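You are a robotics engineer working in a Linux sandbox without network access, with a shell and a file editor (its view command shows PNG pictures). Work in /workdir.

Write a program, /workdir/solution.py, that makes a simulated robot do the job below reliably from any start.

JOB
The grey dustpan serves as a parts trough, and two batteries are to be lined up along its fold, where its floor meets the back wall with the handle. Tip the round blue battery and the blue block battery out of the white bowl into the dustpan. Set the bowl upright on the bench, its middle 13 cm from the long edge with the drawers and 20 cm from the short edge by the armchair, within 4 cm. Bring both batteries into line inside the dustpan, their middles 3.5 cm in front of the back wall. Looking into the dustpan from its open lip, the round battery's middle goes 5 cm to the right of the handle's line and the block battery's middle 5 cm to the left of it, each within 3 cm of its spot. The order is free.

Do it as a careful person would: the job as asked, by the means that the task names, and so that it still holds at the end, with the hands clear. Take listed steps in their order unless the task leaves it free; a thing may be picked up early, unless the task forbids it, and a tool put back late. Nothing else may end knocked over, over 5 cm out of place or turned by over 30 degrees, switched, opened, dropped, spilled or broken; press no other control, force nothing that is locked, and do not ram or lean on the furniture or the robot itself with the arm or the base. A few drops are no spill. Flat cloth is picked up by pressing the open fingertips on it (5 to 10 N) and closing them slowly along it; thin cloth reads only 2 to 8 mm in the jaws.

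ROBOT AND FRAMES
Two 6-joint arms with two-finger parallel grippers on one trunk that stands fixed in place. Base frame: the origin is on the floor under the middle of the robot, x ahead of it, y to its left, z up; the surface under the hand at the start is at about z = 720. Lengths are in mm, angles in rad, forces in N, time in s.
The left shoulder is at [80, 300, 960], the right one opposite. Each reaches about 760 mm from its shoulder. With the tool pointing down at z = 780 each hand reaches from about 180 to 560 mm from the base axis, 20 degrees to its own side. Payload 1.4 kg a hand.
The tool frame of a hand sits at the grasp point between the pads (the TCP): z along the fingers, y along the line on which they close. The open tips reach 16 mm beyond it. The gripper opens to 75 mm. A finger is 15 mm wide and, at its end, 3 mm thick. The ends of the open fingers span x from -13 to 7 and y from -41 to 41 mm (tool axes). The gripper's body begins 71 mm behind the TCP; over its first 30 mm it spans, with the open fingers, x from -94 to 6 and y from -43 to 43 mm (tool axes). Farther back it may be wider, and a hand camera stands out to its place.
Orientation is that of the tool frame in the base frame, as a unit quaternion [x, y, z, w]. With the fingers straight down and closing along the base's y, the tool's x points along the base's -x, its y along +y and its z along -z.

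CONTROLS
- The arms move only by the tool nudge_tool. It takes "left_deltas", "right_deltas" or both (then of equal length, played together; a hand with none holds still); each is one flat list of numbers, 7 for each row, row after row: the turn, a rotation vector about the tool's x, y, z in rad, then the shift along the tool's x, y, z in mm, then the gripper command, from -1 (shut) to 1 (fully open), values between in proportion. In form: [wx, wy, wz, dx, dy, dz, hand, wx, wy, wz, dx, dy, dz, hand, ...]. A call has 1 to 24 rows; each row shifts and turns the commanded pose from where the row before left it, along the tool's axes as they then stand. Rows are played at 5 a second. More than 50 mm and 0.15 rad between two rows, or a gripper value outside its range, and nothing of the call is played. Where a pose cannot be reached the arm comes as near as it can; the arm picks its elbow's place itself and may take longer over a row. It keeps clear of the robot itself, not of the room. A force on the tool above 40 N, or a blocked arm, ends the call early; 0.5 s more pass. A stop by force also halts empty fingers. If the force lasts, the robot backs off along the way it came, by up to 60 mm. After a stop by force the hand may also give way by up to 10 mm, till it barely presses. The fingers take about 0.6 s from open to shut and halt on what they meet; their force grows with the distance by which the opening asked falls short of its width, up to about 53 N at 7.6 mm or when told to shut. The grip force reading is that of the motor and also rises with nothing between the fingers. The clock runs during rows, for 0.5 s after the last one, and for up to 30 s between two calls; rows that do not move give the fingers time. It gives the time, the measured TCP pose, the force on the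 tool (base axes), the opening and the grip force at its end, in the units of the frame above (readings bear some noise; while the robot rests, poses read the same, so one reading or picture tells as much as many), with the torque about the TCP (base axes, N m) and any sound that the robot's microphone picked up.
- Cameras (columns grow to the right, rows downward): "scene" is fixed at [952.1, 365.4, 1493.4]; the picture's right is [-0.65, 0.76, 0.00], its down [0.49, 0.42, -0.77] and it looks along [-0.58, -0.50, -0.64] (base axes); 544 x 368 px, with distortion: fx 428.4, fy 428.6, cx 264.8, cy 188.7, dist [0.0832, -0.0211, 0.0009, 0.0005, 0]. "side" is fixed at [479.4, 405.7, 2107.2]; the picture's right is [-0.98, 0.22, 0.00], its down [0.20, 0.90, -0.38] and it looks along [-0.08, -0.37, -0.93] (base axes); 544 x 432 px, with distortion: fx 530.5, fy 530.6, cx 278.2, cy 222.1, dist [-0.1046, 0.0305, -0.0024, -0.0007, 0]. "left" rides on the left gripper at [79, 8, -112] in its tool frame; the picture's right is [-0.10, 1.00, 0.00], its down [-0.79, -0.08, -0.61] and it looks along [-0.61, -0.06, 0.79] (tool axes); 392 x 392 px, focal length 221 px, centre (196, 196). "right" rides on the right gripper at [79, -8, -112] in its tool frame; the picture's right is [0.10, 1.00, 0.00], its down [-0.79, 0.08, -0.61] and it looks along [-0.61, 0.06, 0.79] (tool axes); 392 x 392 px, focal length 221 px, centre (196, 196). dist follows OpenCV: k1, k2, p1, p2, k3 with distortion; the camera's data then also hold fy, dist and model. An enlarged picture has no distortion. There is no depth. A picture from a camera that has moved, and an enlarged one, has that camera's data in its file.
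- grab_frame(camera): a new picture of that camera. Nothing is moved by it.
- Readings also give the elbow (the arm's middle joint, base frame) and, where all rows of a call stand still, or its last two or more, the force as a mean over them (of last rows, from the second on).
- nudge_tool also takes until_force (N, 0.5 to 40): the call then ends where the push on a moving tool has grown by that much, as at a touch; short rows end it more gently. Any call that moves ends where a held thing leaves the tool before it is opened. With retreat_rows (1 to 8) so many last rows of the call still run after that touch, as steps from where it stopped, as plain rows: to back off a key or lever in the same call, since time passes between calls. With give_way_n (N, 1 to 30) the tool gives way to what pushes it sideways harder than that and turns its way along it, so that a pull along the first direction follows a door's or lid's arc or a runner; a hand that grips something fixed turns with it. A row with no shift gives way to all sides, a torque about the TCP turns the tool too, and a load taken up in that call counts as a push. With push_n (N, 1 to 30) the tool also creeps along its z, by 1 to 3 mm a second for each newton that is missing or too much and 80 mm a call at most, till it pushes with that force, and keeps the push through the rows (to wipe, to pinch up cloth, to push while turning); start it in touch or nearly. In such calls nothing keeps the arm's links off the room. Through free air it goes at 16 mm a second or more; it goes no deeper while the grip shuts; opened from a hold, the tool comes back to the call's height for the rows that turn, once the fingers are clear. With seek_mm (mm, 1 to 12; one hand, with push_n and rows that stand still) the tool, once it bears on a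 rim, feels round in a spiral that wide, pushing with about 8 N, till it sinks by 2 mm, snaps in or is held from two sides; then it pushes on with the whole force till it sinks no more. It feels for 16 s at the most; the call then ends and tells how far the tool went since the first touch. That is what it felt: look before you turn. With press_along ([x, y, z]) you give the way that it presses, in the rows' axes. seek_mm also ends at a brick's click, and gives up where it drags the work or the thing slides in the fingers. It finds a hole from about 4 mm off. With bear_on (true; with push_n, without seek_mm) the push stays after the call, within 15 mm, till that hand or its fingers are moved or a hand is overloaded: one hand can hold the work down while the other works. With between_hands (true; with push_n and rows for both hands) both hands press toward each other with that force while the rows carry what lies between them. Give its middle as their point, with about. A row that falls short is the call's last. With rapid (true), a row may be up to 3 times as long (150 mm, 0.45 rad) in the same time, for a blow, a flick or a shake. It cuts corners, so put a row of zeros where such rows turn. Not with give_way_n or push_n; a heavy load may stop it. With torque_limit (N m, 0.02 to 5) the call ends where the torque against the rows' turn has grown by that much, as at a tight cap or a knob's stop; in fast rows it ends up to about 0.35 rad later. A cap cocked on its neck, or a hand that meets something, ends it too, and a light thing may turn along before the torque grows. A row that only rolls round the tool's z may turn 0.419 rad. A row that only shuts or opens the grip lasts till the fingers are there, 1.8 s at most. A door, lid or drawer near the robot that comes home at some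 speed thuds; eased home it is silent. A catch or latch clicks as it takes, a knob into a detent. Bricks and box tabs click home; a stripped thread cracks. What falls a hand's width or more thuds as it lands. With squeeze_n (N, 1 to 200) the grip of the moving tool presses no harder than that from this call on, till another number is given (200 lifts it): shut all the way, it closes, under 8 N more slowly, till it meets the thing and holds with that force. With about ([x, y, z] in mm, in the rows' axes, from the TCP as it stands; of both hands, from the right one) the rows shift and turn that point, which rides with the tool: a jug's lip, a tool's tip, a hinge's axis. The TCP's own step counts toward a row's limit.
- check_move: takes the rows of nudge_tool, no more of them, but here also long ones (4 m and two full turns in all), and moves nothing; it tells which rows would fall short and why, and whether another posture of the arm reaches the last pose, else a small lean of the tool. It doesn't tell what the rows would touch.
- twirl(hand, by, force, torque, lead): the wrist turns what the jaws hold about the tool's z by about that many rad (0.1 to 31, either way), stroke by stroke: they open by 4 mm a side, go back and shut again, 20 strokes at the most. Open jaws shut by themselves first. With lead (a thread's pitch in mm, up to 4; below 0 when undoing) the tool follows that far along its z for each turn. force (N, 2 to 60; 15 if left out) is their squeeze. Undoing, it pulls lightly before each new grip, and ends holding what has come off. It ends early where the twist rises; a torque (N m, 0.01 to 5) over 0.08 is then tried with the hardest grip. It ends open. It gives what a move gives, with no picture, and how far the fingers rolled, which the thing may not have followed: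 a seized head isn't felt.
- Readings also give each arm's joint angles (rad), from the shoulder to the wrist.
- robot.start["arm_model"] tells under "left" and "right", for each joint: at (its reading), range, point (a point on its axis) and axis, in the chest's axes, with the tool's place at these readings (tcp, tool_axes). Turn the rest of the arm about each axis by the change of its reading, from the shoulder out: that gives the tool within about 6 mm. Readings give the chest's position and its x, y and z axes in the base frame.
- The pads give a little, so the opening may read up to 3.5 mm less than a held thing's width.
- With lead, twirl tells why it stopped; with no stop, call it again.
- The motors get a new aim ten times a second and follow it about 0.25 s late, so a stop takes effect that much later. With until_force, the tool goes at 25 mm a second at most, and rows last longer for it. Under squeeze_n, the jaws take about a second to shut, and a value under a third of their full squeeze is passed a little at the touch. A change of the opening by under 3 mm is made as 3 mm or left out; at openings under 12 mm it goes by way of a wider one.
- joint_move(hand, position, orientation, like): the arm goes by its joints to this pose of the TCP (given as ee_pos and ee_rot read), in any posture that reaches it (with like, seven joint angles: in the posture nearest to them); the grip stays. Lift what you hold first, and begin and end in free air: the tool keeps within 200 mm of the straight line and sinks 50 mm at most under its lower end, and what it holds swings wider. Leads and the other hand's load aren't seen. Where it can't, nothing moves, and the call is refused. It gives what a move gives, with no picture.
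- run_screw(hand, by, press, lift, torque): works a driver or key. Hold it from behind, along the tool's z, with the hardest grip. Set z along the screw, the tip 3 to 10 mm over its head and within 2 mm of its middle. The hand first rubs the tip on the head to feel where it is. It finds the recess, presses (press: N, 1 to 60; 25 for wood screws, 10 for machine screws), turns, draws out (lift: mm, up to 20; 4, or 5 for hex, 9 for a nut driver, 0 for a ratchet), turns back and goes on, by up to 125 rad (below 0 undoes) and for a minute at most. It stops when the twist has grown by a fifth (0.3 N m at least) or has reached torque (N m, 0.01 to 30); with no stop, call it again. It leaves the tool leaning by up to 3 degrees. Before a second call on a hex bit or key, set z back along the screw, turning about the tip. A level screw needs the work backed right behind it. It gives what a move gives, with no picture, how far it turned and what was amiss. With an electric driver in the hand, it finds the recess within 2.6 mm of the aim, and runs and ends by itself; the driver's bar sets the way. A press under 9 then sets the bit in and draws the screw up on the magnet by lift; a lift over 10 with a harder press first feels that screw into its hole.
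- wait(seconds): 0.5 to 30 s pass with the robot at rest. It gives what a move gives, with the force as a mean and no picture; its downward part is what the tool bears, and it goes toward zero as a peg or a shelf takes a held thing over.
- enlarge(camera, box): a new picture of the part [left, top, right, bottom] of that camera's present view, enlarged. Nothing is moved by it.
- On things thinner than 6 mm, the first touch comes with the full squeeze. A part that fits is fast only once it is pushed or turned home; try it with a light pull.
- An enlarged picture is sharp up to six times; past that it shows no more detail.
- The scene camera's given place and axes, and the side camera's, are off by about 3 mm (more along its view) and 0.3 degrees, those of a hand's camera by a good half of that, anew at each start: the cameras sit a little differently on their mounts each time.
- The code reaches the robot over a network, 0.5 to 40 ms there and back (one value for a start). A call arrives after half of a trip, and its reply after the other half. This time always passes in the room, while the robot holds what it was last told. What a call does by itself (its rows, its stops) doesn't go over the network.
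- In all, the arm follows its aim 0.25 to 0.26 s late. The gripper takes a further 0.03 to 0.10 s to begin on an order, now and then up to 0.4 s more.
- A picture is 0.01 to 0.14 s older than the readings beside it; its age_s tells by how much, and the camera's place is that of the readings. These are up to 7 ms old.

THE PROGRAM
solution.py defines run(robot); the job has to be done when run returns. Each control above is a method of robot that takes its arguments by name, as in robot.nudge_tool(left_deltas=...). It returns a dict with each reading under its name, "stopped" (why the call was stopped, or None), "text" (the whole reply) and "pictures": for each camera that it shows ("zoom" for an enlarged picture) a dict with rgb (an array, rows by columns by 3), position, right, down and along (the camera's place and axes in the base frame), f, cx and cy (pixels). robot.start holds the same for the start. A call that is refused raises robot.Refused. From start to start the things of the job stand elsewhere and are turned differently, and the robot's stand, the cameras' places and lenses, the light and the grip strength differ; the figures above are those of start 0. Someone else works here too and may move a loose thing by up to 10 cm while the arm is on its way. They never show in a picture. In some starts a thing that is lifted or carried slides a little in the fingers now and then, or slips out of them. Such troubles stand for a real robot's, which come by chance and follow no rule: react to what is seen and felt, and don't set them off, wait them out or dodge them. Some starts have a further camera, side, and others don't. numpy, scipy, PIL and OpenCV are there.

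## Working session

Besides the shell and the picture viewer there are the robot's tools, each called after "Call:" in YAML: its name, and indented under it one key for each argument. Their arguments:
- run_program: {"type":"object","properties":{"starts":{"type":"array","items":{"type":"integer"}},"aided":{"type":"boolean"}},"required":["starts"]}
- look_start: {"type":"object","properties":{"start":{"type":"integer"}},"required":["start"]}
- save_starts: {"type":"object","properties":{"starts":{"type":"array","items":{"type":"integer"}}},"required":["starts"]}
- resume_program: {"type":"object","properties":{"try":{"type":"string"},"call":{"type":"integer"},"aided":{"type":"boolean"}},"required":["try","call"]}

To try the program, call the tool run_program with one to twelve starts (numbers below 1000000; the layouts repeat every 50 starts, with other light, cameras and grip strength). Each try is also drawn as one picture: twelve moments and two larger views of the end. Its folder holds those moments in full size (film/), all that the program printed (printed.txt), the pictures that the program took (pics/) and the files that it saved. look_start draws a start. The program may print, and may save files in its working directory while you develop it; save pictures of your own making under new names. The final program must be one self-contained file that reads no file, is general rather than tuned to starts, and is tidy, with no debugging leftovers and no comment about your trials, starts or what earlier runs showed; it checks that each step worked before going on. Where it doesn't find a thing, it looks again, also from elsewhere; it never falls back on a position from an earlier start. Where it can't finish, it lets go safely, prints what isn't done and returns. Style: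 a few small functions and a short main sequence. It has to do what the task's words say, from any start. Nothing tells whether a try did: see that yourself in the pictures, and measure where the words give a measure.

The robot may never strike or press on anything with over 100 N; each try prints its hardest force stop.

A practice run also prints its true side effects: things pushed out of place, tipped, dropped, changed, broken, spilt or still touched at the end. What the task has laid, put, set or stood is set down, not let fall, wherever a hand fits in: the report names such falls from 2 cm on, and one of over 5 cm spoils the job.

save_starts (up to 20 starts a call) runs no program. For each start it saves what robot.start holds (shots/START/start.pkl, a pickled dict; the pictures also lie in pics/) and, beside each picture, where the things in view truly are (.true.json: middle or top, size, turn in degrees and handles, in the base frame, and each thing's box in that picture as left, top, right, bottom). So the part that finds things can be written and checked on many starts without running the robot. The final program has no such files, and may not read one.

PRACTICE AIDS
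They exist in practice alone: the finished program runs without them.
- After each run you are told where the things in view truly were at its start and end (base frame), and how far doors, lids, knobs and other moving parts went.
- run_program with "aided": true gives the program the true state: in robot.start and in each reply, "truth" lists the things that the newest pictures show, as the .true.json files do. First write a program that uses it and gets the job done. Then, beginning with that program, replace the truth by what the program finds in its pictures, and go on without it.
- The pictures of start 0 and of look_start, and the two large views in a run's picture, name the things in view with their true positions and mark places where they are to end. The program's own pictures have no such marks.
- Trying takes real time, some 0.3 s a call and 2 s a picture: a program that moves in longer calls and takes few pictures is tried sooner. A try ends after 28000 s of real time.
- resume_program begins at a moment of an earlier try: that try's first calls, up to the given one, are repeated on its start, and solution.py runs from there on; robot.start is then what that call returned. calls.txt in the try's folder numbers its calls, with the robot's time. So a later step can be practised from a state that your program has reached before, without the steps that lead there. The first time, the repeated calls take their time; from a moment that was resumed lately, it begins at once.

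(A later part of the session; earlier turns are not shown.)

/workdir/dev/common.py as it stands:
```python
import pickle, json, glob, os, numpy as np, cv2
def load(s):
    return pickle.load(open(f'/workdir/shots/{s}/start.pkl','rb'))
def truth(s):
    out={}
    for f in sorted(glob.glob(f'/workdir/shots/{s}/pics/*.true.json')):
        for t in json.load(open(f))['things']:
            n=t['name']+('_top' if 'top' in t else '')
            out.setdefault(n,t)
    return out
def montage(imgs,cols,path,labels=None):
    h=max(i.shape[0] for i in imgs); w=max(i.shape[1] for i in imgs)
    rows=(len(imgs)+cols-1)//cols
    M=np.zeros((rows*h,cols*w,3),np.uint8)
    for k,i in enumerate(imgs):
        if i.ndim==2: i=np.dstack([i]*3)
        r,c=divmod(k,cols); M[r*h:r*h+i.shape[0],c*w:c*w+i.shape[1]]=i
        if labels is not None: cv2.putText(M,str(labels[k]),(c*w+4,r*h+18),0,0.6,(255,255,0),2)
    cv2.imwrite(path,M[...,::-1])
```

View /workdir/dev/a.png

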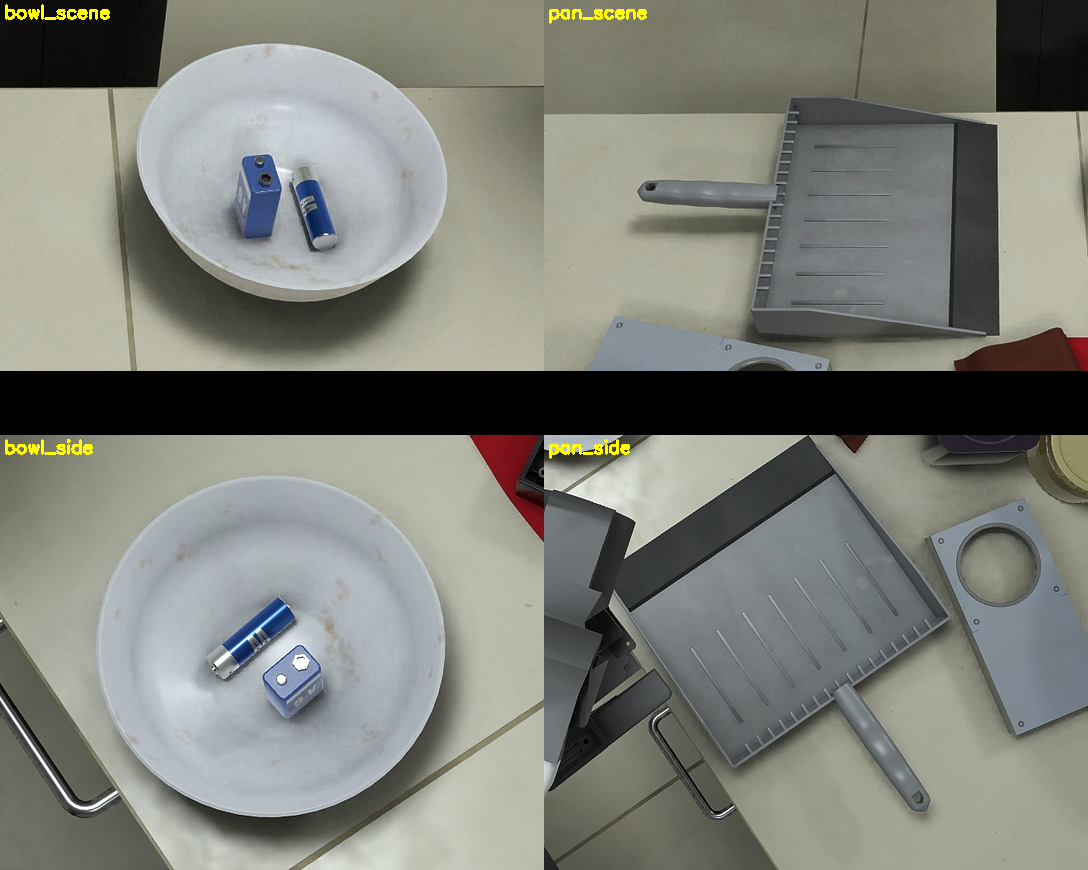

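View /workdir/dev/b.png

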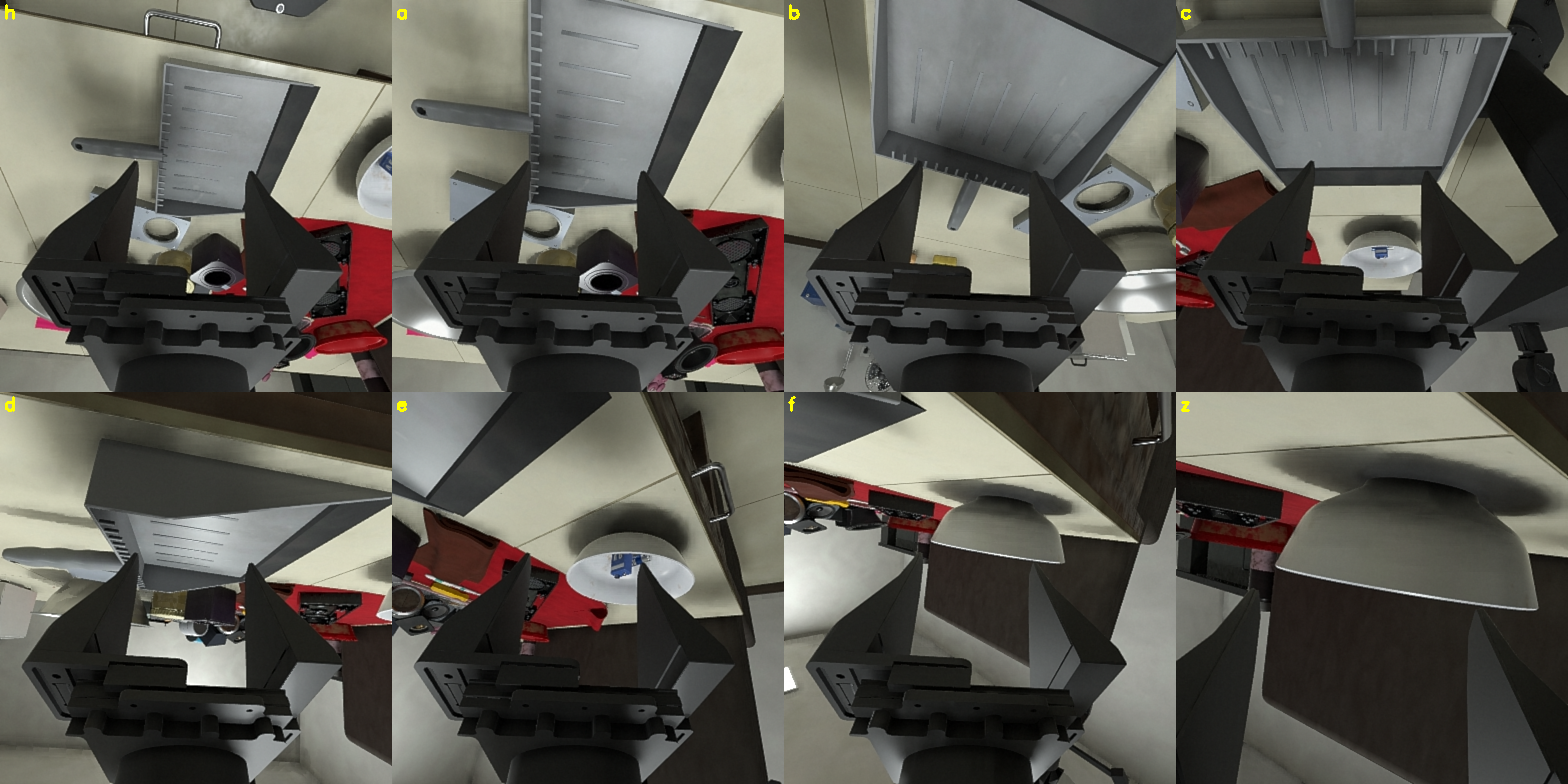

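```bash
cd /workdir/dev && cat > geo.py <<'EOF'
from common import *
from scipy.spatial.transform import Rotation as Rot
from scipy.optimize import least_squares
def project(c,P):
    d=np.array(P,float)-c['position']; z=d@c['along']; x=d@c['right']/z; y=d@c['down']/z
    if 'dist' in c:
        k1,k2,p1,p2,k3=c['dist']; r2=x*x+y*y; k=1+k1*r2+k2*r2**2+k3*r2**3
        x,y=x*k+2*p1*x*y+p2*(r2+2*x*x),y*k+p1*(r2+2*y*y)+2*p2*x*y
    return np.stack([c['f']*x+c['cx'],c.get('fy',c['f'])*y+c['cy']],-1)
def moved(c,x,about=None):
    R=Rot.from_rotvec(x[3:]).as_matrix(); o=c['position'] if about is None else about
    return dict(c,position=o+R@(c['position']-o)+x[:3],right=R@c['right'],down=R@c['down'],along=R@c['along'])
EOF
python3 -c "
from geo import *
L=dict(pickle.load(open('../runs/003_start2/log.pkl','rb')))
def up(t,box,k):
    im=list(L[t]['pictures'].values())[0]['rgb']; x0,y0,x1,y1=box
    o=cv2.resize(im[y0:y1,x0:x1],None,fx=k,fy=k,interpolation=cv2.INTER_CUBIC)
    o=(255*(o/255.)**0.75).astype(np.uint8)
    for x in range((x0//20+1)*20,x1,20):
        cv2.line(o,(int((x-x0+.5)*k),0),(int((x-x0+.5)*k),8),(255,0,0)); cv2.putText(o,str(x),(int((x-x0)*k)-10,20),0,.35,(255,0,0))
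    for y in range((y0//20+1)*20,y1,20):
        cv2.line(o,(0,int((y-y0+.5)*k)),(8,int((y-y0+.5)*k)),(255,0,0)); cv2.putText(o,str(y),(10,int((y-y0)*k)+4),0,.35,(255,0,0))
    return o
cv2.imwrite('a.png',up('pan_scene',(80,80,470,350),3)[...,::-1])
cv2.imwrite('b.png',up('z',(80,60,392,240),3)[...,::-1])
"
```

```text
(no output)
```

View /workdir/dev/a.png

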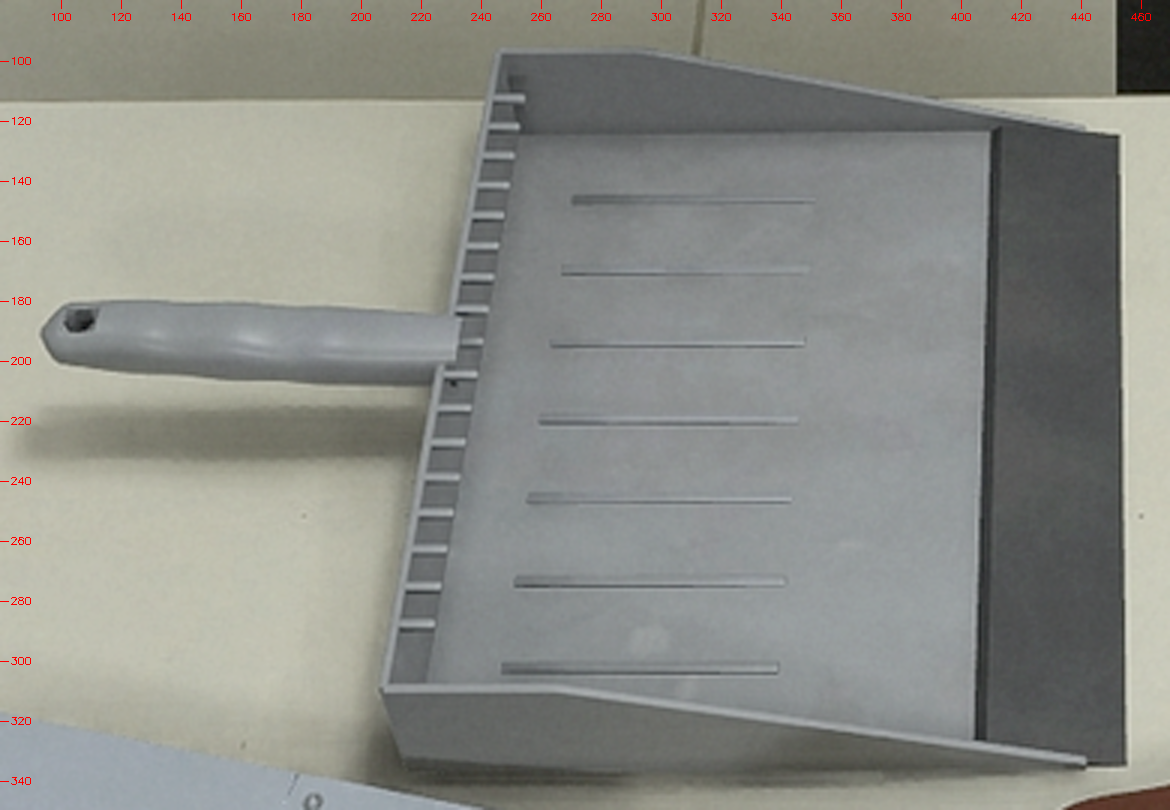

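View /workdir/dev/b.png

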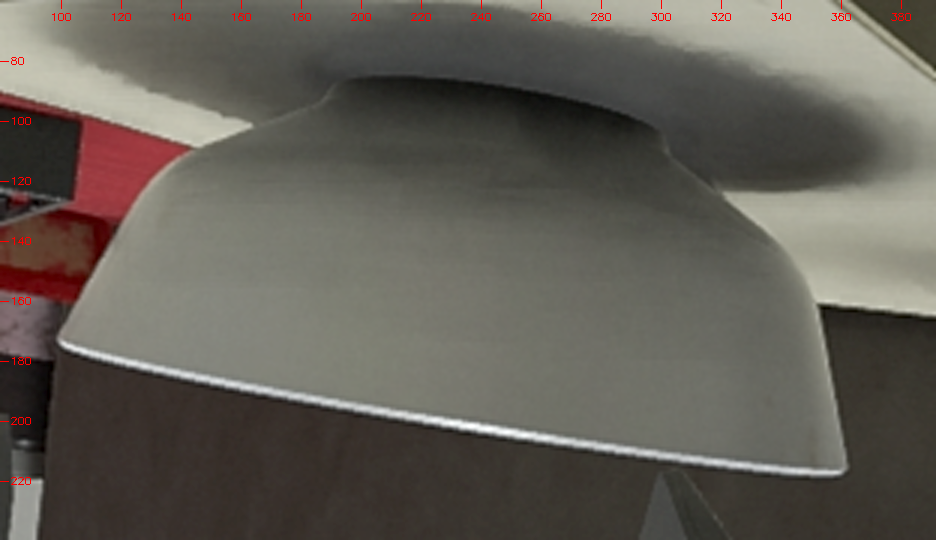

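```bash
cd /workdir/dev && python3 -c "
from geo import *
L=dict(pickle.load(open('../runs/003_start2/log.pkl','rb')))
c=L['pan_scene']['pictures']['zoom']
px=lambda p:np.array(p)/3+80-0.5
pairs={'backtop':((497,49),(379,688)),'knee':((645,48),(560,686)),'end':((1086,127),(1087,760)),'lipf':((1120,135),(1127,766)),'lipi':((991,130),(975,740)),'tooth':((525,98),(435,623)),'rib0':((572,201),(502,668)),'rib1':((815,203),(778,668))}
def P(u,v,z): return np.array([460+v,-315+u,720+z])
def res(x):
    cc=moved(c,x[:6]); r=[x[:3]/3,x[3:6]/0.005]
    for i,(k,(a,b)) in enumerate(pairs.items()):
        u,v,z=x[6+3*i:9+3*i]
        r+=[(project(cc,P(u,-v,z))-px(a))/0.4,(project(cc,P(u,v,z))-px(b))/0.4]
        if k=='lipf': r.append([(u-228.5)/.5,(v-122.5)/.5,(z-1)/.5])
    return np.concatenate(r)
x=least_squares(res,np.r_[np.zeros(6),[100,100,20]*len(pairs)]).x
print(x[:6].round(4),np.abs(res(x)).max())
for i,k in enumerate(pairs): print(k,x[6+3*i:9+3*i].round(1))
cc=moved(c,x[:6])
def hit(p,**kw):
    (k,val),=kw.items(); i='uvz'.index(k)
    r=least_squares(lambda y:np.r_[project(cc,P(*y))-px(p),y[i]-val],[0,0,0]).x; return r.round(1)
print('back bottom near',hit((405,760),z=1),'floor back far',hit((519,135),z=3),'floor back near',hit((426,680),z=3),'handle tip',hit((40,333),v=0),'hole',hit((80,318),v=0),'root',hit((458,330),v=0), 'side far',hit((800,132),z=3))
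print(hit((250,303),z=55),hit((250,374),z=45))
"
```

```text
[ 2.1720e+00 -1.5500e+00  1.3443e+00 -3.6000e-03  2.6000e-03 -2.0000e-04] 1.0903755533282151
backtop [ 11.6 122.   48.7]
knee [ 63.7 121.7  49.2]
end [216.5 122.    5.1]
lipf [228.5 122.    1. ]
lipi [182.8 117.5   9.1]
tooth [ 24.3 100.5  47.9]
rib0 [36.4 90.3  4.1]
rib1 [121.4  90.    2.9]
back bottom near [ 10.8 119.1   1. ] floor back far [  13.6 -120.9    3. ] floor back near [13.5 93.7  3. ] handle tip [-115.9   -0.    53. ] hole [-101.3    0.    61. ] root [17.1 -0.  53.9] side far [ 114.  -121.9    3. ]
[-50.7  -9.9  55. ] [-48.7  10.3  45. ]
```

```bash
cd /workdir/dev && cat > edge.py <<'EOF'
from geo import *
from scipy.ndimage import map_coordinates
def lab(c):
    if 'lab' not in c:
        L=cv2.cvtColor(c['rgb'].astype(np.float32)/255,cv2.COLOR_RGB2Lab)
        L[...,0]=cv2.GaussianBlur(L[...,0],(0,0),0.7); L[...,1:]=2*cv2.GaussianBlur(L[...,1:],(0,0),1.2)
        c['lab']=L
    return c['lab']
def line(a,b,n):
    t=(np.arange(n)+.5)/n; a,b=np.array(a,float),np.array(b,float)
    return np.c_[a+t[:,None]*(b-a),np.tile((b-a)/np.linalg.norm(b-a),(n,1))]
PAR=dict(bu=-2,w=122,h=49,ku=50,eu=203,ez=5,lu=215,lz=1,ru=169,rz=5,h0=49,h1=53,hr=11,hl=-128)
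def pan_lines(p=PAR,eye=None):
    w=p['w']; S=[line((p['bu'],-w,p['h']),(p['bu'],-15,p['h']),14),line((p['bu'],15,p['h']),(p['bu'],w,p['h']),14),line((p['lu'],-w,p['lz']),(p['lu'],w,p['lz']),30),line((p['ru'],-w+10,p['rz']),(p['ru'],w-10,p['rz']),30)]
    for s in(-1,1):
        S+=[line((p['bu'],s*w,p['h']),(p['ku'],s*w,p['h']),8),line((p['ku'],s*w,p['h']),(p['eu'],s*w,p['ez']),20)]
        H=line((-10,0,p['h0']),(-118,0,p['h1']),14)
        n=np.cross(H[:,3:],eye-H[:,:3]); H[:,:3]+=s*p['hr']*n/np.linalg.norm(n,axis=1)[:,None]; S.append(H)
    return np.vstack(S)
def pan_world(pose,eye,p=PAR):
    R=Rot.from_euler('z',pose[2]).as_matrix(); o=np.array([pose[0],pose[1],720])
    S=pan_lines(p,R.T@(eye-o)); return np.c_[S[:,:3]@R.T+o,S[:,3:]@R.T]
def true_pan(t):
    a=np.radians(t['yaw']); return np.array([t['centre'][0]-43.4*np.cos(a),t['centre'][1]-43.4*np.sin(a),a])
def match(c,S,reach,mask=None):
    u=project(c,S[:,:3]); t=project(c,S[:,:3]+S[:,3:])-u; t/=np.linalg.norm(t,axis=1)[:,None]+1e-9; n=np.c_[-t[:,1],t[:,0]]
    k=np.arange(-reach-1,reach+1.01,.5); L=lab(c)
    pr=0
    for o in(-1.5,0,1.5):
        q=(u+o*t)[:,None]+k[None,:,None]*n[:,None]
        pr=pr+cv2.remap(L,q[...,0].astype('f'),q[...,1].astype('f'),cv2.INTER_LINEAR,borderMode=cv2.BORDER_REPLICATE)/3
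    g=np.linalg.norm(pr[:,4:]-pr[:,:-4],axis=2); k=k[2:-2]
    i=np.argmax(np.sqrt(g)*np.exp(-.5*(k/reach)**2),1); s=g[np.arange(len(i)),i]
    H,W=L.shape[:2]; ok=(u[:,0]>2)&(u[:,0]<W-3)&(u[:,1]>2)&(u[:,1]<H-3)&((S[:,:3]-c['position'])@c['along']>20)
    if mask is not None: ok&=mask(u)
    return u+k[i][:,None]*n,n,ok*np.minimum(s/6,1)
def handmask(u):
    x,y=u.T; return (y<150)|((x>145)&(x<240)&(y<235))|((y<150+np.maximum(125-x,x-270)*.9)&(y<230))
def draw(c,S,k=1,col=(255,0,0)):
    im=cv2.resize(c['rgb'],None,fx=k,fy=k,interpolation=cv2.INTER_CUBIC)
    for u in project(c,S[:,:3]):
        if abs(u).max()<5000: cv2.circle(im,tuple(((u+.5)*k).astype(int).tolist()),1,col,-1)
    return im
EOF
cat > t1.py <<'EOF'
from edge import *
import sys
views=[]
for s in range(40):
    d=load(s); pose=true_pan(truth(s)['dustpan'])
    for cam in('scene','side'): views.append((d['pictures'][cam],pose))
L=dict(pickle.load(open('../runs/003_start2/log.pkl','rb')))
for t in('pan_scene','pan_side'): views.append((L[t]['pictures']['zoom'],true_pan(truth(2)['dustpan'])))
X=np.zeros((len(views),6)); P=dict(PAR); keys=[k for k in P if k not in('hl',)]
for reach in(6,4,3,2,2,2):
    M=[]
    for j,(c,pose) in enumerate(views):
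        S=pan_world(pose,c['position'],P); m=match(moved(c,X[j]),S,reach*(2 if j>=80 else 1)); M.append(m)
        X[j]=least_squares(lambda x:np.r_[((project(moved(c,x),S[:,:3])-m[0])*m[1]).sum(1)*m[2]/.7,x/[3,3,5,.005,.005,.005]],X[j],loss='soft_l1').x
    if reach<=3:
        f=lambda y:np.concatenate([((project(moved(c,X[j]),pan_world(pose,c['position'],dict(P,**dict(zip(keys,y))))[:,:3])-M[j][0])*M[j][1]).sum(1)*M[j][2]/.5 for j,(c,pose) in enumerate(views)])
        r=least_squares(f,[P[k] for k in keys],loss='cauchy',max_nfev=8); P.update(zip(keys,r.x)); print({k:round(float(v),1) for k,v in P.items()},np.median(abs(r.fun))*.5)
E=np.array([project(moved(c,X[j]),[*pose[:2],730])-project(c,[*pose[:2],730]) for j,(c,pose) in enumerate(views)])
print(E.mean(0),E.std(0),X.mean(0),X.std(0))
EOF
time python3 t1.py
```

```text
{'bu': -1.9, 'w': 122.0, 'h': 48.8, 'ku': 50.2, 'eu': 136.6, 'ez': 24.3, 'lu': 215.0, 'lz': 1.1, 'ru': 169.0, 'rz': 5.2, 'h0': 47.5, 'h1': 54.2, 'hr': 11.3, 'hl': -128.0} 0.06514373398051498
{'bu': -1.9, 'w': 122.0, 'h': 48.6, 'ku': 50.0, 'eu': 150.0, 'ez': 20.5, 'lu': 214.9, 'lz': 1.2, 'ru': 168.9, 'rz': 5.4, 'h0': 47.3, 'h1': 54.5, 'hr': 11.4, 'hl': -128.0} 0.04311986426817459
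{'bu': -1.8, 'w': 122.0, 'h': 48.5, 'ku': 49.9, 'eu': 116.3, 'ez': 30.0, 'lu': 214.9, 'lz': 1.3, 'ru': 168.9, 'rz': 5.5, 'h0': 47.2, 'h1': 54.7, 'hr': 11.4, 'hl': -128.0} 0.02488067138437381
{'bu': -1.8, 'w': 122.0, 'h': 48.4, 'ku': 49.9, 'eu': 87.0, 'ez': 38.1, 'lu': 214.8, 'lz': 1.4, 'ru': 168.9, 'rz': 5.7, 'h0': 47.2, 'h1': 54.8, 'hr': 11.4, 'hl': -128.0} 0.024033773633307793
[-0.30952172 -0.06944145] [1.3797312  1.55841719] [-1.98791016e-01 -4.01538791e-01  5.91745857e+00  2.17271353e-03
 -1.08359248e-03  3.21391482e-04] [3.05574291e+00 1.41444759e+01 7.40472624e+00 1.28718015e-02
 3.89174027e-03 3.87706531e-03]
real	0m25.846s
user	0m27.580s
sys	0m0.895s
```

```bash
cd /workdir/dev && python3 - <<'EOF'
import re
s=open('edge.py').read()
s=s.replace("""    i=np.argmax(np.sqrt(g)*np.exp(-.5*(k/reach)**2),1); s=g[np.arange(len(i)),i]
""","""    a,b,d=g[:,:-2],g[:,1:-1],g[:,2:]; k=k[1:-1]
    sc=np.sqrt(b)*np.exp(-.5*(k/reach)**2)*((b>=a)&(b>d)); i=np.argmax(sc,1); j=np.arange(len(i)); s=b[j,i]*(sc[j,i]>0)
    off=k[i]+.25*np.clip((a-d)[j,i]/np.minimum((a+d-2*b)[j,i],-1e-6),-1,1)
""").replace("u+k[i][:,None]*n","u+off[:,None]*n").replace("k=np.arange(-reach-1,reach+1.01,.5)","k=np.arange(-reach-1.5,reach+1.51,.5)")
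open('edge.py','w').write(s)
s=open('geo.py').read()
s=s.replace("+c['cx'],","+c['cx']-.5,").replace("+c['cy']]","+c['cy']-.5]")
open('geo.py','w').write(s)
s=open('t1.py').read().replace("not in('hl',)","not in('hl','eu')")
s+="""
print(np.abs(X).max(0), np.argsort(-np.abs(X[:,1]))[:4])
montage([draw(moved(c,X[j]),pan_world(pose,c['position'],P)) for j,(c,pose) in list(enumerate(views))[-2:]],2,'a.png')
"""
open('t1.py','w').write(s)
EOF
python3 t1.py
cat > t2.py <<'EOF'
from edge import *
L=dict(pickle.load(open('../runs/003_start2/log.pkl','rb')))
pose=true_pan(truth(2)['dustpan']); ims=[]
for t in 'habcd':
    c=L[t]['pictures']['right']
    R=np.c_[c['right'],c['down'],c['along']]; Rt=np.array([[.10,1,0],[-.79,.08,-.61],[-.61,.06,.79]]).T
    tcp=c['position']-R@np.linalg.inv(Rt)@np.array([79,-8,-112])
    x=np.zeros(6); S=pan_world(pose,c['position'])
    ims.append(draw(c,S))
    for reach in(20,14,10,7,5,3,2,2):
        m=match(moved(c,x,tcp),S,reach,handmask)
        r=least_squares(lambda x:np.r_[((project(moved(c,x,tcp),S[:,:3])-m[0])*m[1]).sum(1)*m[2]/(reach*.25),x/[8,8,8,.06,.06,.06]],x,loss='cauchy'); x=r.x
    print(t,tcp.round(),x[:3].round(1),np.degrees(x[3:]).round(1),np.median(abs(r.fun[:-6][m[2]>0]))*.5)
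    ims.append(draw(moved(c,x,tcp),S))
montage(ims[0::2]+ims[1::2],5,'b.png')
EOF
python3 t2.py
```

```text
{'bu': -1.9, 'w': 122.0, 'h': 48.6, 'ku': 50.6, 'eu': 203.0, 'ez': 5.2, 'lu': 215.0, 'lz': 0.7, 'ru': 168.9, 'rz': 5.9, 'h0': 46.6, 'h1': 54.8, 'hr': 11.6, 'hl': -128.0} 0.15380391130629933
{'bu': -1.9, 'w': 122.0, 'h': 48.4, 'ku': 51.0, 'eu': 203.0, 'ez': 5.1, 'lu': 214.9, 'lz': 1.0, 'ru': 168.9, 'rz': 6.1, 'h0': 46.4, 'h1': 55.1, 'hr': 11.7, 'hl': -128.0} 0.14246920519855488
{'bu': -1.9, 'w': 122.0, 'h': 48.3, 'ku': 51.1, 'eu': 203.0, 'ez': 5.0, 'lu': 214.9, 'lz': 1.2, 'ru': 168.9, 'rz': 6.2, 'h0': 46.3, 'h1': 55.2, 'hr': 11.7, 'hl': -128.0} 0.14055644707333198
{'bu': -1.9, 'w': 122.0, 'h': 48.2, 'ku': 51.0, 'eu': 203.0, 'ez': 4.9, 'lu': 214.8, 'lz': 1.4, 'ru': 168.9, 'rz': 6.3, 'h0': 46.3, 'h1': 55.2, 'hr': 11.7, 'hl': -128.0} 0.14000575916652575
[0.22667279 0.35781671] [1.42177186 1.57848139] [-5.43548200e-02  1.25452947e+00  7.10609569e+00  3.88015203e-04
 -9.13152987e-04  5.53965500e-04] [2.40175860e+00 2.92018990e+00 6.32341350e+00 2.98971456e-03
 3.35786631e-03 3.18625220e-03]
[1.30000184e+01 1.14645297e+01 2.03710381e+01 1.02473786e-02
 1.28535937e-02 1.10589419e-02] [36 46 68 19]
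h [ 377. -256.  951.] [-5.2  0.4  5.2] [-0.8 -1.2  3.8] 0.18590240617998924
a [ 439. -234.  902.] [-2.4 -5.1  8.1] [-0.  -0.6  3.3] 0.15523272353646772
b [ 442. -201.  860.] [-1.5  3.5  9.8] [-0.2  0.4  3.4] 0.2339681763988089
c [ 439. -251.  861.] [-0.6 -0.9  6.6] [-1.1 -1.3  3.5] 0.192568083761979
d [ 352. -231.  798.] [-6.2 -1.1  3.8] [-2.7 -0.2  2.9] 0.28396613313206664
```

View /workdir/dev/b.png

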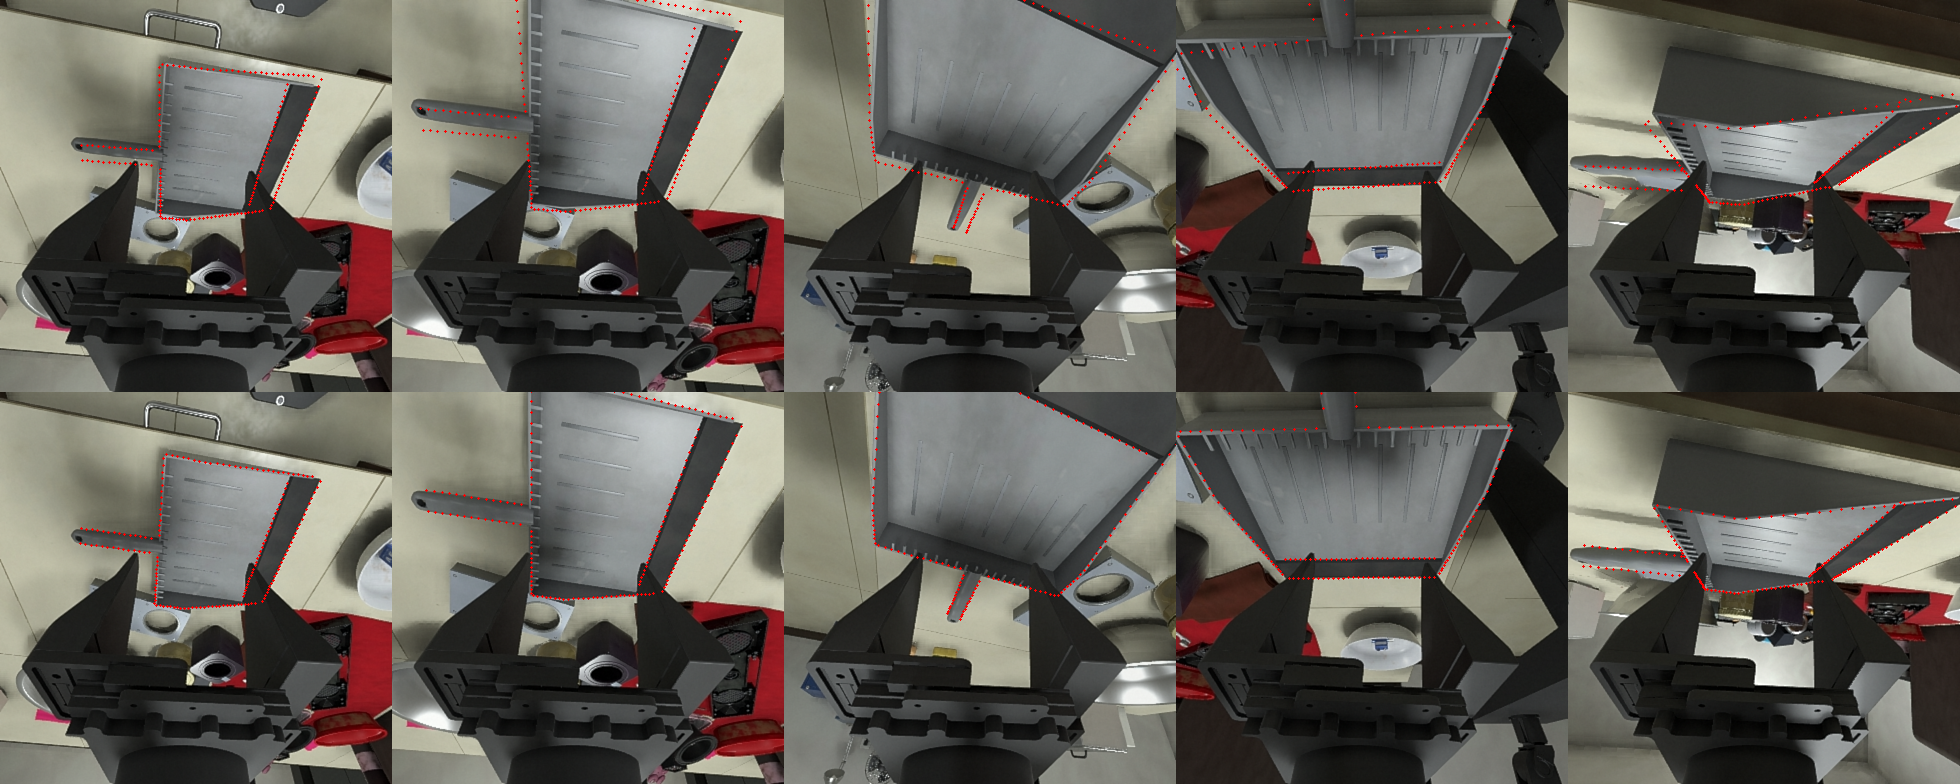

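```bash
cd /workdir/dev && cat > t1.py <<'EOF'
from edge import *
views=[]
for s in range(40):
    d=load(s); pose=true_pan(truth(s)['dustpan'])
    for cam in('scene','side'): views.append((d['pictures'][cam],pose))
X=np.zeros((len(views),6)); P=dict(PAR); keys=[k for k in P if k not in('hl','eu')]
sig=np.array([2.5,2.5,4,.004,.004,.004])
for it,reach in enumerate((6,4,3,2,2,2,2)):
    A=np.zeros((len(keys),)*2); B=np.zeros(len(keys)); store=[]
    for j,(c,pose) in enumerate(views):
        S=pan_world(pose,c['position'],P); m=match(moved(c,X[j]),S,reach)
        f=lambda x,P:((project(moved(c,x),pan_world(pose,c['position'],P)[:,:3])-m[0])*m[1]).sum(1)*m[2]/.5
        X[j]=least_squares(lambda x:np.r_[((project(moved(c,x),S[:,:3])-m[0])*m[1]).sum(1)*m[2]/.5,x/sig],X[j],loss='soft_l1').x
        r=f(X[j],P); w=1/np.sqrt(1+r*r)
        Jx=np.array([(f(X[j]+np.eye(6)[i]*sig[i]*.01,P)-r)/.01 for i in range(6)]).T*w[:,None]
        Jp=np.array([(f(X[j],dict(P,**{k:P[k]+.01}))-r)/.01 for k in keys]).T*w[:,None]
        Hx=np.linalg.inv(Jx.T@Jx+np.eye(6)); gx=Jx.T@(r*w)+X[j]/sig
        A+=Jp.T@Jp-Jp.T@Jx@Hx@Jx.T@Jp; B+=Jp.T@(r*w)-Jp.T@Jx@Hx@gx
    if it>=2:
        d=-np.linalg.solve(A+np.eye(len(keys))*.3,B)
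        for k,v in zip(keys,d): P[k]+=v
        print({k:round(float(v),1) for k,v in P.items()},X.mean(0).round(3),X.std(0).round(3))
EOF
python3 t1.py
cat > t3.py <<'EOF'
from edge import *
ims=[]
for s in range(40):
    d=load(s); c=d['pictures']['right']; pose=true_pan(truth(s)['dustpan']); tcp=np.array(d['right_ee_pos'])
    x=np.zeros(6); S=pan_world(pose,c['position'])
    for reach in(20,14,10,7,5,3,2,2):
        m=match(moved(c,x,tcp),S,reach,handmask)
        r=least_squares(lambda x:np.r_[((project(moved(c,x,tcp),S[:,:3])-m[0])*m[1]).sum(1)*m[2]/(reach*.25),x/[8,8,8,.06,.06,.06]],x,loss='cauchy'); x=r.x
    e=abs(r.fun[:-6][m[2]>0])*.5
    print(s,tcp.round(),x[:3].round(1),np.degrees(x[3:]).round(1),len(e),(e<.7).mean().round(2))
EOF
python3 t3.py
```

```text
{'bu': -2.3, 'w': 121.5, 'h': 47.3, 'ku': 49.1, 'eu': 203.0, 'ez': 2.6, 'lu': 213.2, 'lz': 1.0, 'ru': 167.6, 'rz': 5.8, 'h0': 46.6, 'h1': 53.1, 'hr': 11.2, 'hl': -128.0} [-5.770e-01  2.054e+00  8.256e+00  0.000e+00 -2.000e-03  1.000e-03] [3.487e+00 4.886e+00 7.723e+00 4.000e-03 5.000e-03 4.000e-03]
{'bu': -2.3, 'w': 121.5, 'h': 46.4, 'ku': 49.5, 'eu': 203.0, 'ez': 2.0, 'lu': 213.3, 'lz': 0.7, 'ru': 167.7, 'rz': 5.5, 'h0': 45.1, 'h1': 53.2, 'hr': 11.5, 'hl': -128.0} [-5.380e-01  7.500e-01  1.095e+00 -1.000e-03 -0.000e+00  0.000e+00] [2.257e+00 2.488e+00 5.866e+00 3.000e-03 3.000e-03 3.000e-03]
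{'bu': -2.2, 'w': 121.5, 'h': 46.0, 'ku': 49.9, 'eu': 203.0, 'ez': 1.8, 'lu': 213.5, 'lz': 0.4, 'ru': 167.8, 'rz': 5.1, 'h0': 44.3, 'h1': 53.2, 'hr': 11.6, 'hl': -128.0} [-0.706  0.681  0.62  -0.001 -0.001  0.   ] [2.518e+00 2.702e+00 5.630e+00 3.000e-03 3.000e-03 3.000e-03]
{'bu': -2.2, 'w': 121.5, 'h': 45.7, 'ku': 50.1, 'eu': 203.0, 'ez': 1.6, 'lu': 213.5, 'lz': 0.1, 'ru': 167.9, 'rz': 4.9, 'h0': 44.0, 'h1': 53.2, 'hr': 11.6, 'hl': -128.0} [-0.665  0.699  0.521 -0.001 -0.001  0.   ] [2.461e+00 2.750e+00 5.582e+00 3.000e-03 3.000e-03 3.000e-03]
{'bu': -2.2, 'w': 121.6, 'h': 45.6, 'ku': 50.1, 'eu': 203.0, 'ez': 1.5, 'lu': 213.6, 'lz': -0.0, 'ru': 167.9, 'rz': 4.7, 'h0': 43.7, 'h1': 53.1, 'hr': 11.6, 'hl': -128.0} [-0.669  0.708  0.438 -0.001 -0.001  0.   ] [2.513e+00 2.710e+00 5.540e+00 3.000e-03 3.000e-03 3.000e-03]
0 [ 398. -302.  884.] [-0.9 -1.4  6.4] [ 2.3  1.8 -1. ] 108 0.81
1 [ 233. -143. 1034.] [0.  1.3 6.9] [ 1.5 -2.2  0.8] 146 0.91
2 [ 234. -144. 1034.] [-2.7 -2.5  9.5] [-0.4 -1.1  3.5] 135 0.96
3 [ 283. -178. 1034.] [ 3.2 -7.5  7. ] [-0.5  1.1  4.5] 139 0.91
4 [ 238. -131. 1034.] [ 5.3 -5.7  3.9] [-0.5  0.3  2.7] 135 0.96
5 [ 398. -303.  885.] [-2.9 -3.6  6.6] [ 1.6  0.6 -0.4] 88 0.8
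6 [ 232. -141. 1034.] [-2.6  3.7  8.9] [ 2.4 -2.6 -4.1] 126 0.95
7 [ 398. -303.  884.] [-0.7 -0.3 -0.1] [-0.3 -0.7 -1.5] 104 0.85
8 [ 398. -300.  884.] [ 1.1 -0.1 -1. ] [-2.4 -0.6 -0.8] 86 0.9
9 [ 277. -184. 1034.] [-3.8  7.5  6.9] [-0.  -1.4 -1.6] 139 0.93
10 [ 242. -131. 1037.] [-0.5  0.4  7. ] [ 1.5 -0.6  2.8] 143 0.93
11 [ 237. -137. 1034.] [ 2.7 -4.9 10.4] [-1.1  1.3 -2.7] 133 0.95
12 [ 242. -134. 1037.] [ 67.3 -54.2  22.1] [ 6.9 10.7  3.5] 85 0.92
13 [ 282. -178. 1034.] [  95.7 -144.9   -0.9] [24.  15.3  2.7] 128 0.84
14 [ 278. -183. 1034.] [ 0.9 -5.7  8.3] [-0.4  0.1  0.2] 150 0.91
15 [ 263. -205. 1034.] [-2.2  1.2  7.7] [ 1.6 -3.1 -3.4] 136 0.93
16 [ 398. -300.  884.] [-1.3 -0.   5.8] [-0.4  1.8 -0.2] 102 0.86
17 [ 399. -299.  884.] [ 14.7  -0.4 -21.5] [2.2 3.4 0.8] 94 0.93
18 [ 300. -256. 1034.] [ 57.8 -42.1  -9.4] [7.5 8.1 4.6] 126 0.75
19 [ 394. -303.  885.] [-1.9  0.7  2.9] [ 0.5 -3.5 -3.2] 123 0.9
20 [ 398. -300.  884.] [ 0.8 -0.7  2.9] [-0.9  0.3  1.2] 99 0.87
21 [ 244. -121. 1034.] [-0.2 -1.1  9.3] [ 1.6 -0.2 -2.8] 131 0.95
22 [ 276. -188. 1034.] [ 1.5 -5.2  6.5] [ 1.   2.2 -0.2] 140 0.94
23 [ 398. -303.  884.] [-1.7 -0.5  3.2] [ 0.7  0.4 -2.1] 105 0.88
24 [ 398. -303.  885.] [-7.2  0.2  8.8] [-1.4 -0.5 -0.3] 97 0.88
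25 [ 243. -122. 1034.] [-2.7  1.1  8.7] [ 1.2 -1.9 -1.5] 139 0.94
26 [ 395. -300.  884.] [-1.5  5.2  0.8] [ 0.7 -4.1  2.6] 84 0.9
27 [ 398. -303.  885.] [-3.8 -0.2  9.5] [ 0.2 -1.1  0.4] 116 0.88
28 [ 241. -125. 1034.] [ 0.  -3.   6.8] [ 0.7 -0.3  1. ] 145 0.9
29 [ 244. -118. 1033.] [   1.6  -12.5 -111. ] [ -1.  -14.4   1.1] 134 0.85
30 [ 234. -138. 1034.] [-0.5 -1.2 10.8] [ 1.6 -0.2 -2.9] 136 0.96
31 [ 247. -119. 1034.] [-0.1 -8.   8.4] [-0.9  2.3 -0.6] 130 0.95
32 [ 398. -300.  885.] [-0.3 -1.6  6.9] [-0.7  0.5  0.6] 102 0.88
33 [ 394. -301.  884.] [-6.  -3.7  6.7] [ 0.3 -3.5  1.5] 121 0.85
34 [ 399. -299.  884.] [-1.  -3.6  1.8] [ 0.6  2.9 -2.1] 109 0.87
35 [ 397. -300.  884.] [-2.2  3.4  2.9] [ 0.7 -1.8 -0.5] 88 0.9
36 [ 266. -201. 1034.] [-1.2  1.5  7. ] [ 3.5 -0.9 -0.5] 141 0.92
37 [ 240. -128. 1034.] [-2.9  4.5  2.9] [-2.4 -0.3 -0.7] 134 0.9
38 [ 234. -143. 1034.] [ 0.2 -9.3  7.8] [-2.2  1.8  1.9] 122 0.95
39 [ 397. -303.  885.] [1.7 0.  0.6] [ 2.1 -1.3  2.5] 108 0.9
```

```bash
cd /workdir/dev && cat > kin.py <<'EOF'
import numpy as np
from scipy.spatial.transform import Rotation as Rot
def rot(axis,a): return Rot.from_euler(axis,a).as_matrix()
def pose(p,R=np.eye(3)):
    T=np.eye(4); T[:3,:3]=R; T[:3,3]=p; return T
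def joints(hand,T):
    w=T[:3,3]-T[:3,:3]@[44,0,166.4]-[60,300 if hand=='left' else -300,960]
    az=np.arctan2(w[1],w[0]); A=rot('z',-az)@T[:3,:3]
    side=np.arcsin(np.clip(A[1,2],-1,1)); pitch=np.arctan2(A[0,2],A[2,2])%(2*np.pi); roll=np.arctan2(A[1,0],A[1,1])
    d=np.array([np.hypot(w[0],w[1])-20-73.9*np.sin(pitch),w[2]-73.9*np.cos(pitch)])
    bend=np.arccos(np.clip((d@d-264**2-252.2**2)/(2*264*252.2),-1,1))
    q2=np.arctan2(d[0],d[1])-np.arctan2(252.2*np.sin(bend),264+252.2*np.cos(bend)); q3=bend+.24
    return np.array([az,q2,q3,pitch-q2-q3,side,roll])
def margin(hand,T):
    q=joints(hand,T); return min(q[2]-.24-.3,3.05-q[2],1.536-abs(q[3]),1.536-abs(q[4]),2.06-abs(q[5]))
PROF=np.array([(35,0),(38,3),(63.7,15.5),(73.7,28),(86,61)])
def grip(psi,flip,depth=14):
    a=np.radians(20); w=np.array([-np.sin(a),0,-np.cos(a)]); n=np.array([np.cos(a),0,-np.sin(a)])*flip
    R=np.c_[np.cross(n,w),n,w]@rot('y',psi)
    return pose(np.array([85,0,61])+depth*w,R)
def pour_pose(pan,tilt,u=100,clear=8,skew=0):
    R=rot('y',-tilt); low=min((R@[-r,0,z])[2] for r,z in PROF); lip=R@[-86,0,61]
    return pose([pan[0],pan[1],720],rot('z',pan[2]))@pose([u,0,0],rot('z',skew))@pose([-lip[0],0,4+clear-low],R)
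EOF
python3 -c "
from kin import *
from edge import *
L=dict(pickle.load(open('../runs/003_start2/log.pkl','rb')))
r=L['m']; print(joints('right',pose(r['right_ee_pos'],Rot.from_quat(r['right_ee_rot']).as_matrix())).round(3),r['right_joint angles'])
pans=[true_pan(truth(s)['dustpan']) for s in (0,1,5,7,8,16,34,9,32,33,37)]
for psi in (-45,-30,-15,0,15,30,45,60):
  for flip in (1,-1):
    G=grip(np.radians(psi),flip)
    print(psi,flip,[round(float(min(margin('right',pour_pose(p,np.radians(t))@G) for t in range(0,121,10))),2) for p in pans])
for psi in (0,30,45):
  G=grip(np.radians(psi),1)
  for b in ([450,84],[502,66],[463,175],[425,194],[500,230],[450,280],[500,330]):
    rad=np.arctan2(b[1]+300,b[0]-60)
    print(psi,b,[round(float(margin('right',pose([*b,720],rot('z',rad+np.radians(a)))@G)),2) for a in range(60,210,15)])
"
```

```text
[ 0.126  0.356  1.516  1.272 -0.006  0.128] [0.127, 0.356, 0.0, 1.517, 1.272, 1.578, 0.129]
-45 1 [-0.51, -0.83, -0.31, -0.63, -0.72, -0.3, -0.93, -1.31, -1.31, -1.3, -1.3]
-45 -1 [-1.31, -1.29, -1.32, -1.3, -1.11, -1.33, -0.98, -0.56, -1.65, -1.89, -1.13]
-30 1 [-0.8, -1.6, -0.52, -0.77, -0.85, -0.39, -1.36, -1.34, -1.33, -1.33, -1.32]
-30 -1 [-1.34, -1.09, -1.36, -1.03, -1.05, -1.38, -0.98, -1.86, -1.58, -1.53, -1.4]
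-15 1 [-1.68, -1.2, -2.09, -1.41, -1.48, -0.85, -1.14, -1.37, -1.35, -1.35, -1.34]
-15 -1 [-1.08, -0.98, -1.43, -1.07, -1.02, -1.47, -0.99, -1.67, -1.47, -1.5, -1.53]
0 1 [-1.63, -1.25, -1.69, -1.37, -1.26, -1.87, -1.0, -1.19, -1.37, -1.34, -1.07]
0 -1 [-1.06, -1.03, -1.28, -1.07, -1.03, -1.34, -1.04, -1.5, -1.42, -1.43, -1.44]
15 1 [-1.47, -1.41, -1.5, -1.5, -1.3, -1.56, -1.05, -1.06, -1.18, -1.05, -1.05]
15 -1 [-1.24, -0.95, -1.59, -1.76, -1.82, -1.16, -0.96, -1.43, -1.39, -1.39, -1.39]
30 1 [-1.4, -1.36, -1.42, -1.41, -1.4, -1.44, -1.19, -1.44, -1.04, -1.01, -1.01]
30 -1 [-1.02, -1.22, -0.74, -1.0, -1.1, -0.6, -1.63, -1.38, -1.36, -1.36, -1.36]
45 1 [-1.35, -1.33, -1.37, -1.35, -1.35, -1.38, -1.32, -0.78, -1.17, -1.53, -1.4]
45 -1 [-0.74, -1.08, -0.64, -0.88, -1.0, -0.54, -1.28, -1.35, -1.34, -1.33, -1.33]
60 1 [-1.32, -1.3, -1.33, -1.31, -1.31, -1.33, -1.29, -1.0, -1.07, -1.05, -1.02]
60 -1 [-0.77, -0.96, -0.87, -0.85, -0.98, -0.79, -1.31, -1.31, -1.31, -1.31, -1.31]
0 [450, 84] [-0.3, -0.3, -0.3, -0.3, 0.0, 0.59, 0.9, 0.91, 0.59, 0.26]
0 [502, 66] [-0.3, -0.3, -0.3, -0.3, -0.3, 0.32, 0.72, 0.9, 0.58, 0.26]
0 [463, 175] [-0.3, -0.3, -0.3, -0.3, -0.3, -0.3, 0.22, 0.59, 0.57, 0.26]
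0 [425, 194] [-0.3, -0.3, -0.3, -0.3, -0.3, -0.3, 0.34, 0.67, 0.58, 0.26]
0 [500, 230] [-0.3, -0.3, -0.3, -0.3, -0.3, -0.3, -0.3, -0.3, 0.03, 0.18]
0 [450, 280] [-0.3, -0.3, -0.3, -0.3, -0.3, -0.3, -0.3, -0.3, -0.3, -0.03]
0 [500, 330] [-0.3, -0.3, -0.3, -0.3, -0.3, -0.3, -0.3, -0.3, -0.3, -0.3]
30 [450, 84] [-0.39, -0.39, -0.36, -0.32, -0.3, -0.3, -0.3, 0.59, 0.81, 0.44]
30 [502, 66] [-0.39, -0.39, -0.36, -0.31, -0.3, -0.3, -0.3, 0.33, 0.79, 0.42]
30 [463, 175] [-0.39, -0.39, -0.36, -0.31, -0.3, -0.3, -0.3, -0.3, 0.45, 0.4]
30 [425, 194] [-0.39, -0.39, -0.36, -0.31, -0.3, -0.3, -0.3, -0.3, 0.53, 0.4]
30 [500, 230] [-0.39, -0.39, -0.36, -0.31, -0.3, -0.3, -0.3, -0.3, -0.3, 0.24]
30 [450, 280] [-0.4, -0.39, -0.36, -0.31, -0.3, -0.3, -0.3, -0.3, -0.3, 0.07]
30 [500, 330] [-0.4, -0.39, -0.36, -0.3, -0.3, -0.3, -0.3, -0.3, -0.3, -0.3]
45 [450, 84] [-0.55, -0.56, -0.55, -0.52, -0.46, -0.37, -0.3, -0.08, 0.69, 0.51]
45 [502, 66] [-0.55, -0.56, -0.55, -0.52, -0.46, -0.37, -0.3, -0.3, 0.58, 0.49]
45 [463, 175] [-0.55, -0.56, -0.55, -0.52, -0.46, -0.36, -0.3, -0.3, -0.03, 0.46]
45 [425, 194] [-0.55, -0.56, -0.55, -0.52, -0.46, -0.37, -0.3, -0.3, 0.14, 0.46]
45 [500, 230] [-0.56, -0.57, -0.56, -0.53, -0.46, -0.36, -0.3, -0.3, -0.3, 0.02]
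45 [450, 280] [-0.56, -0.57, -0.56, -0.53, -0.46, -0.36, -0.3, -0.3, -0.3, -0.3]
45 [500, 330] [-0.57, -0.58, -0.56, -0.53, -0.46, -0.35, -0.3, -0.3, -0.3, -0.3]
```

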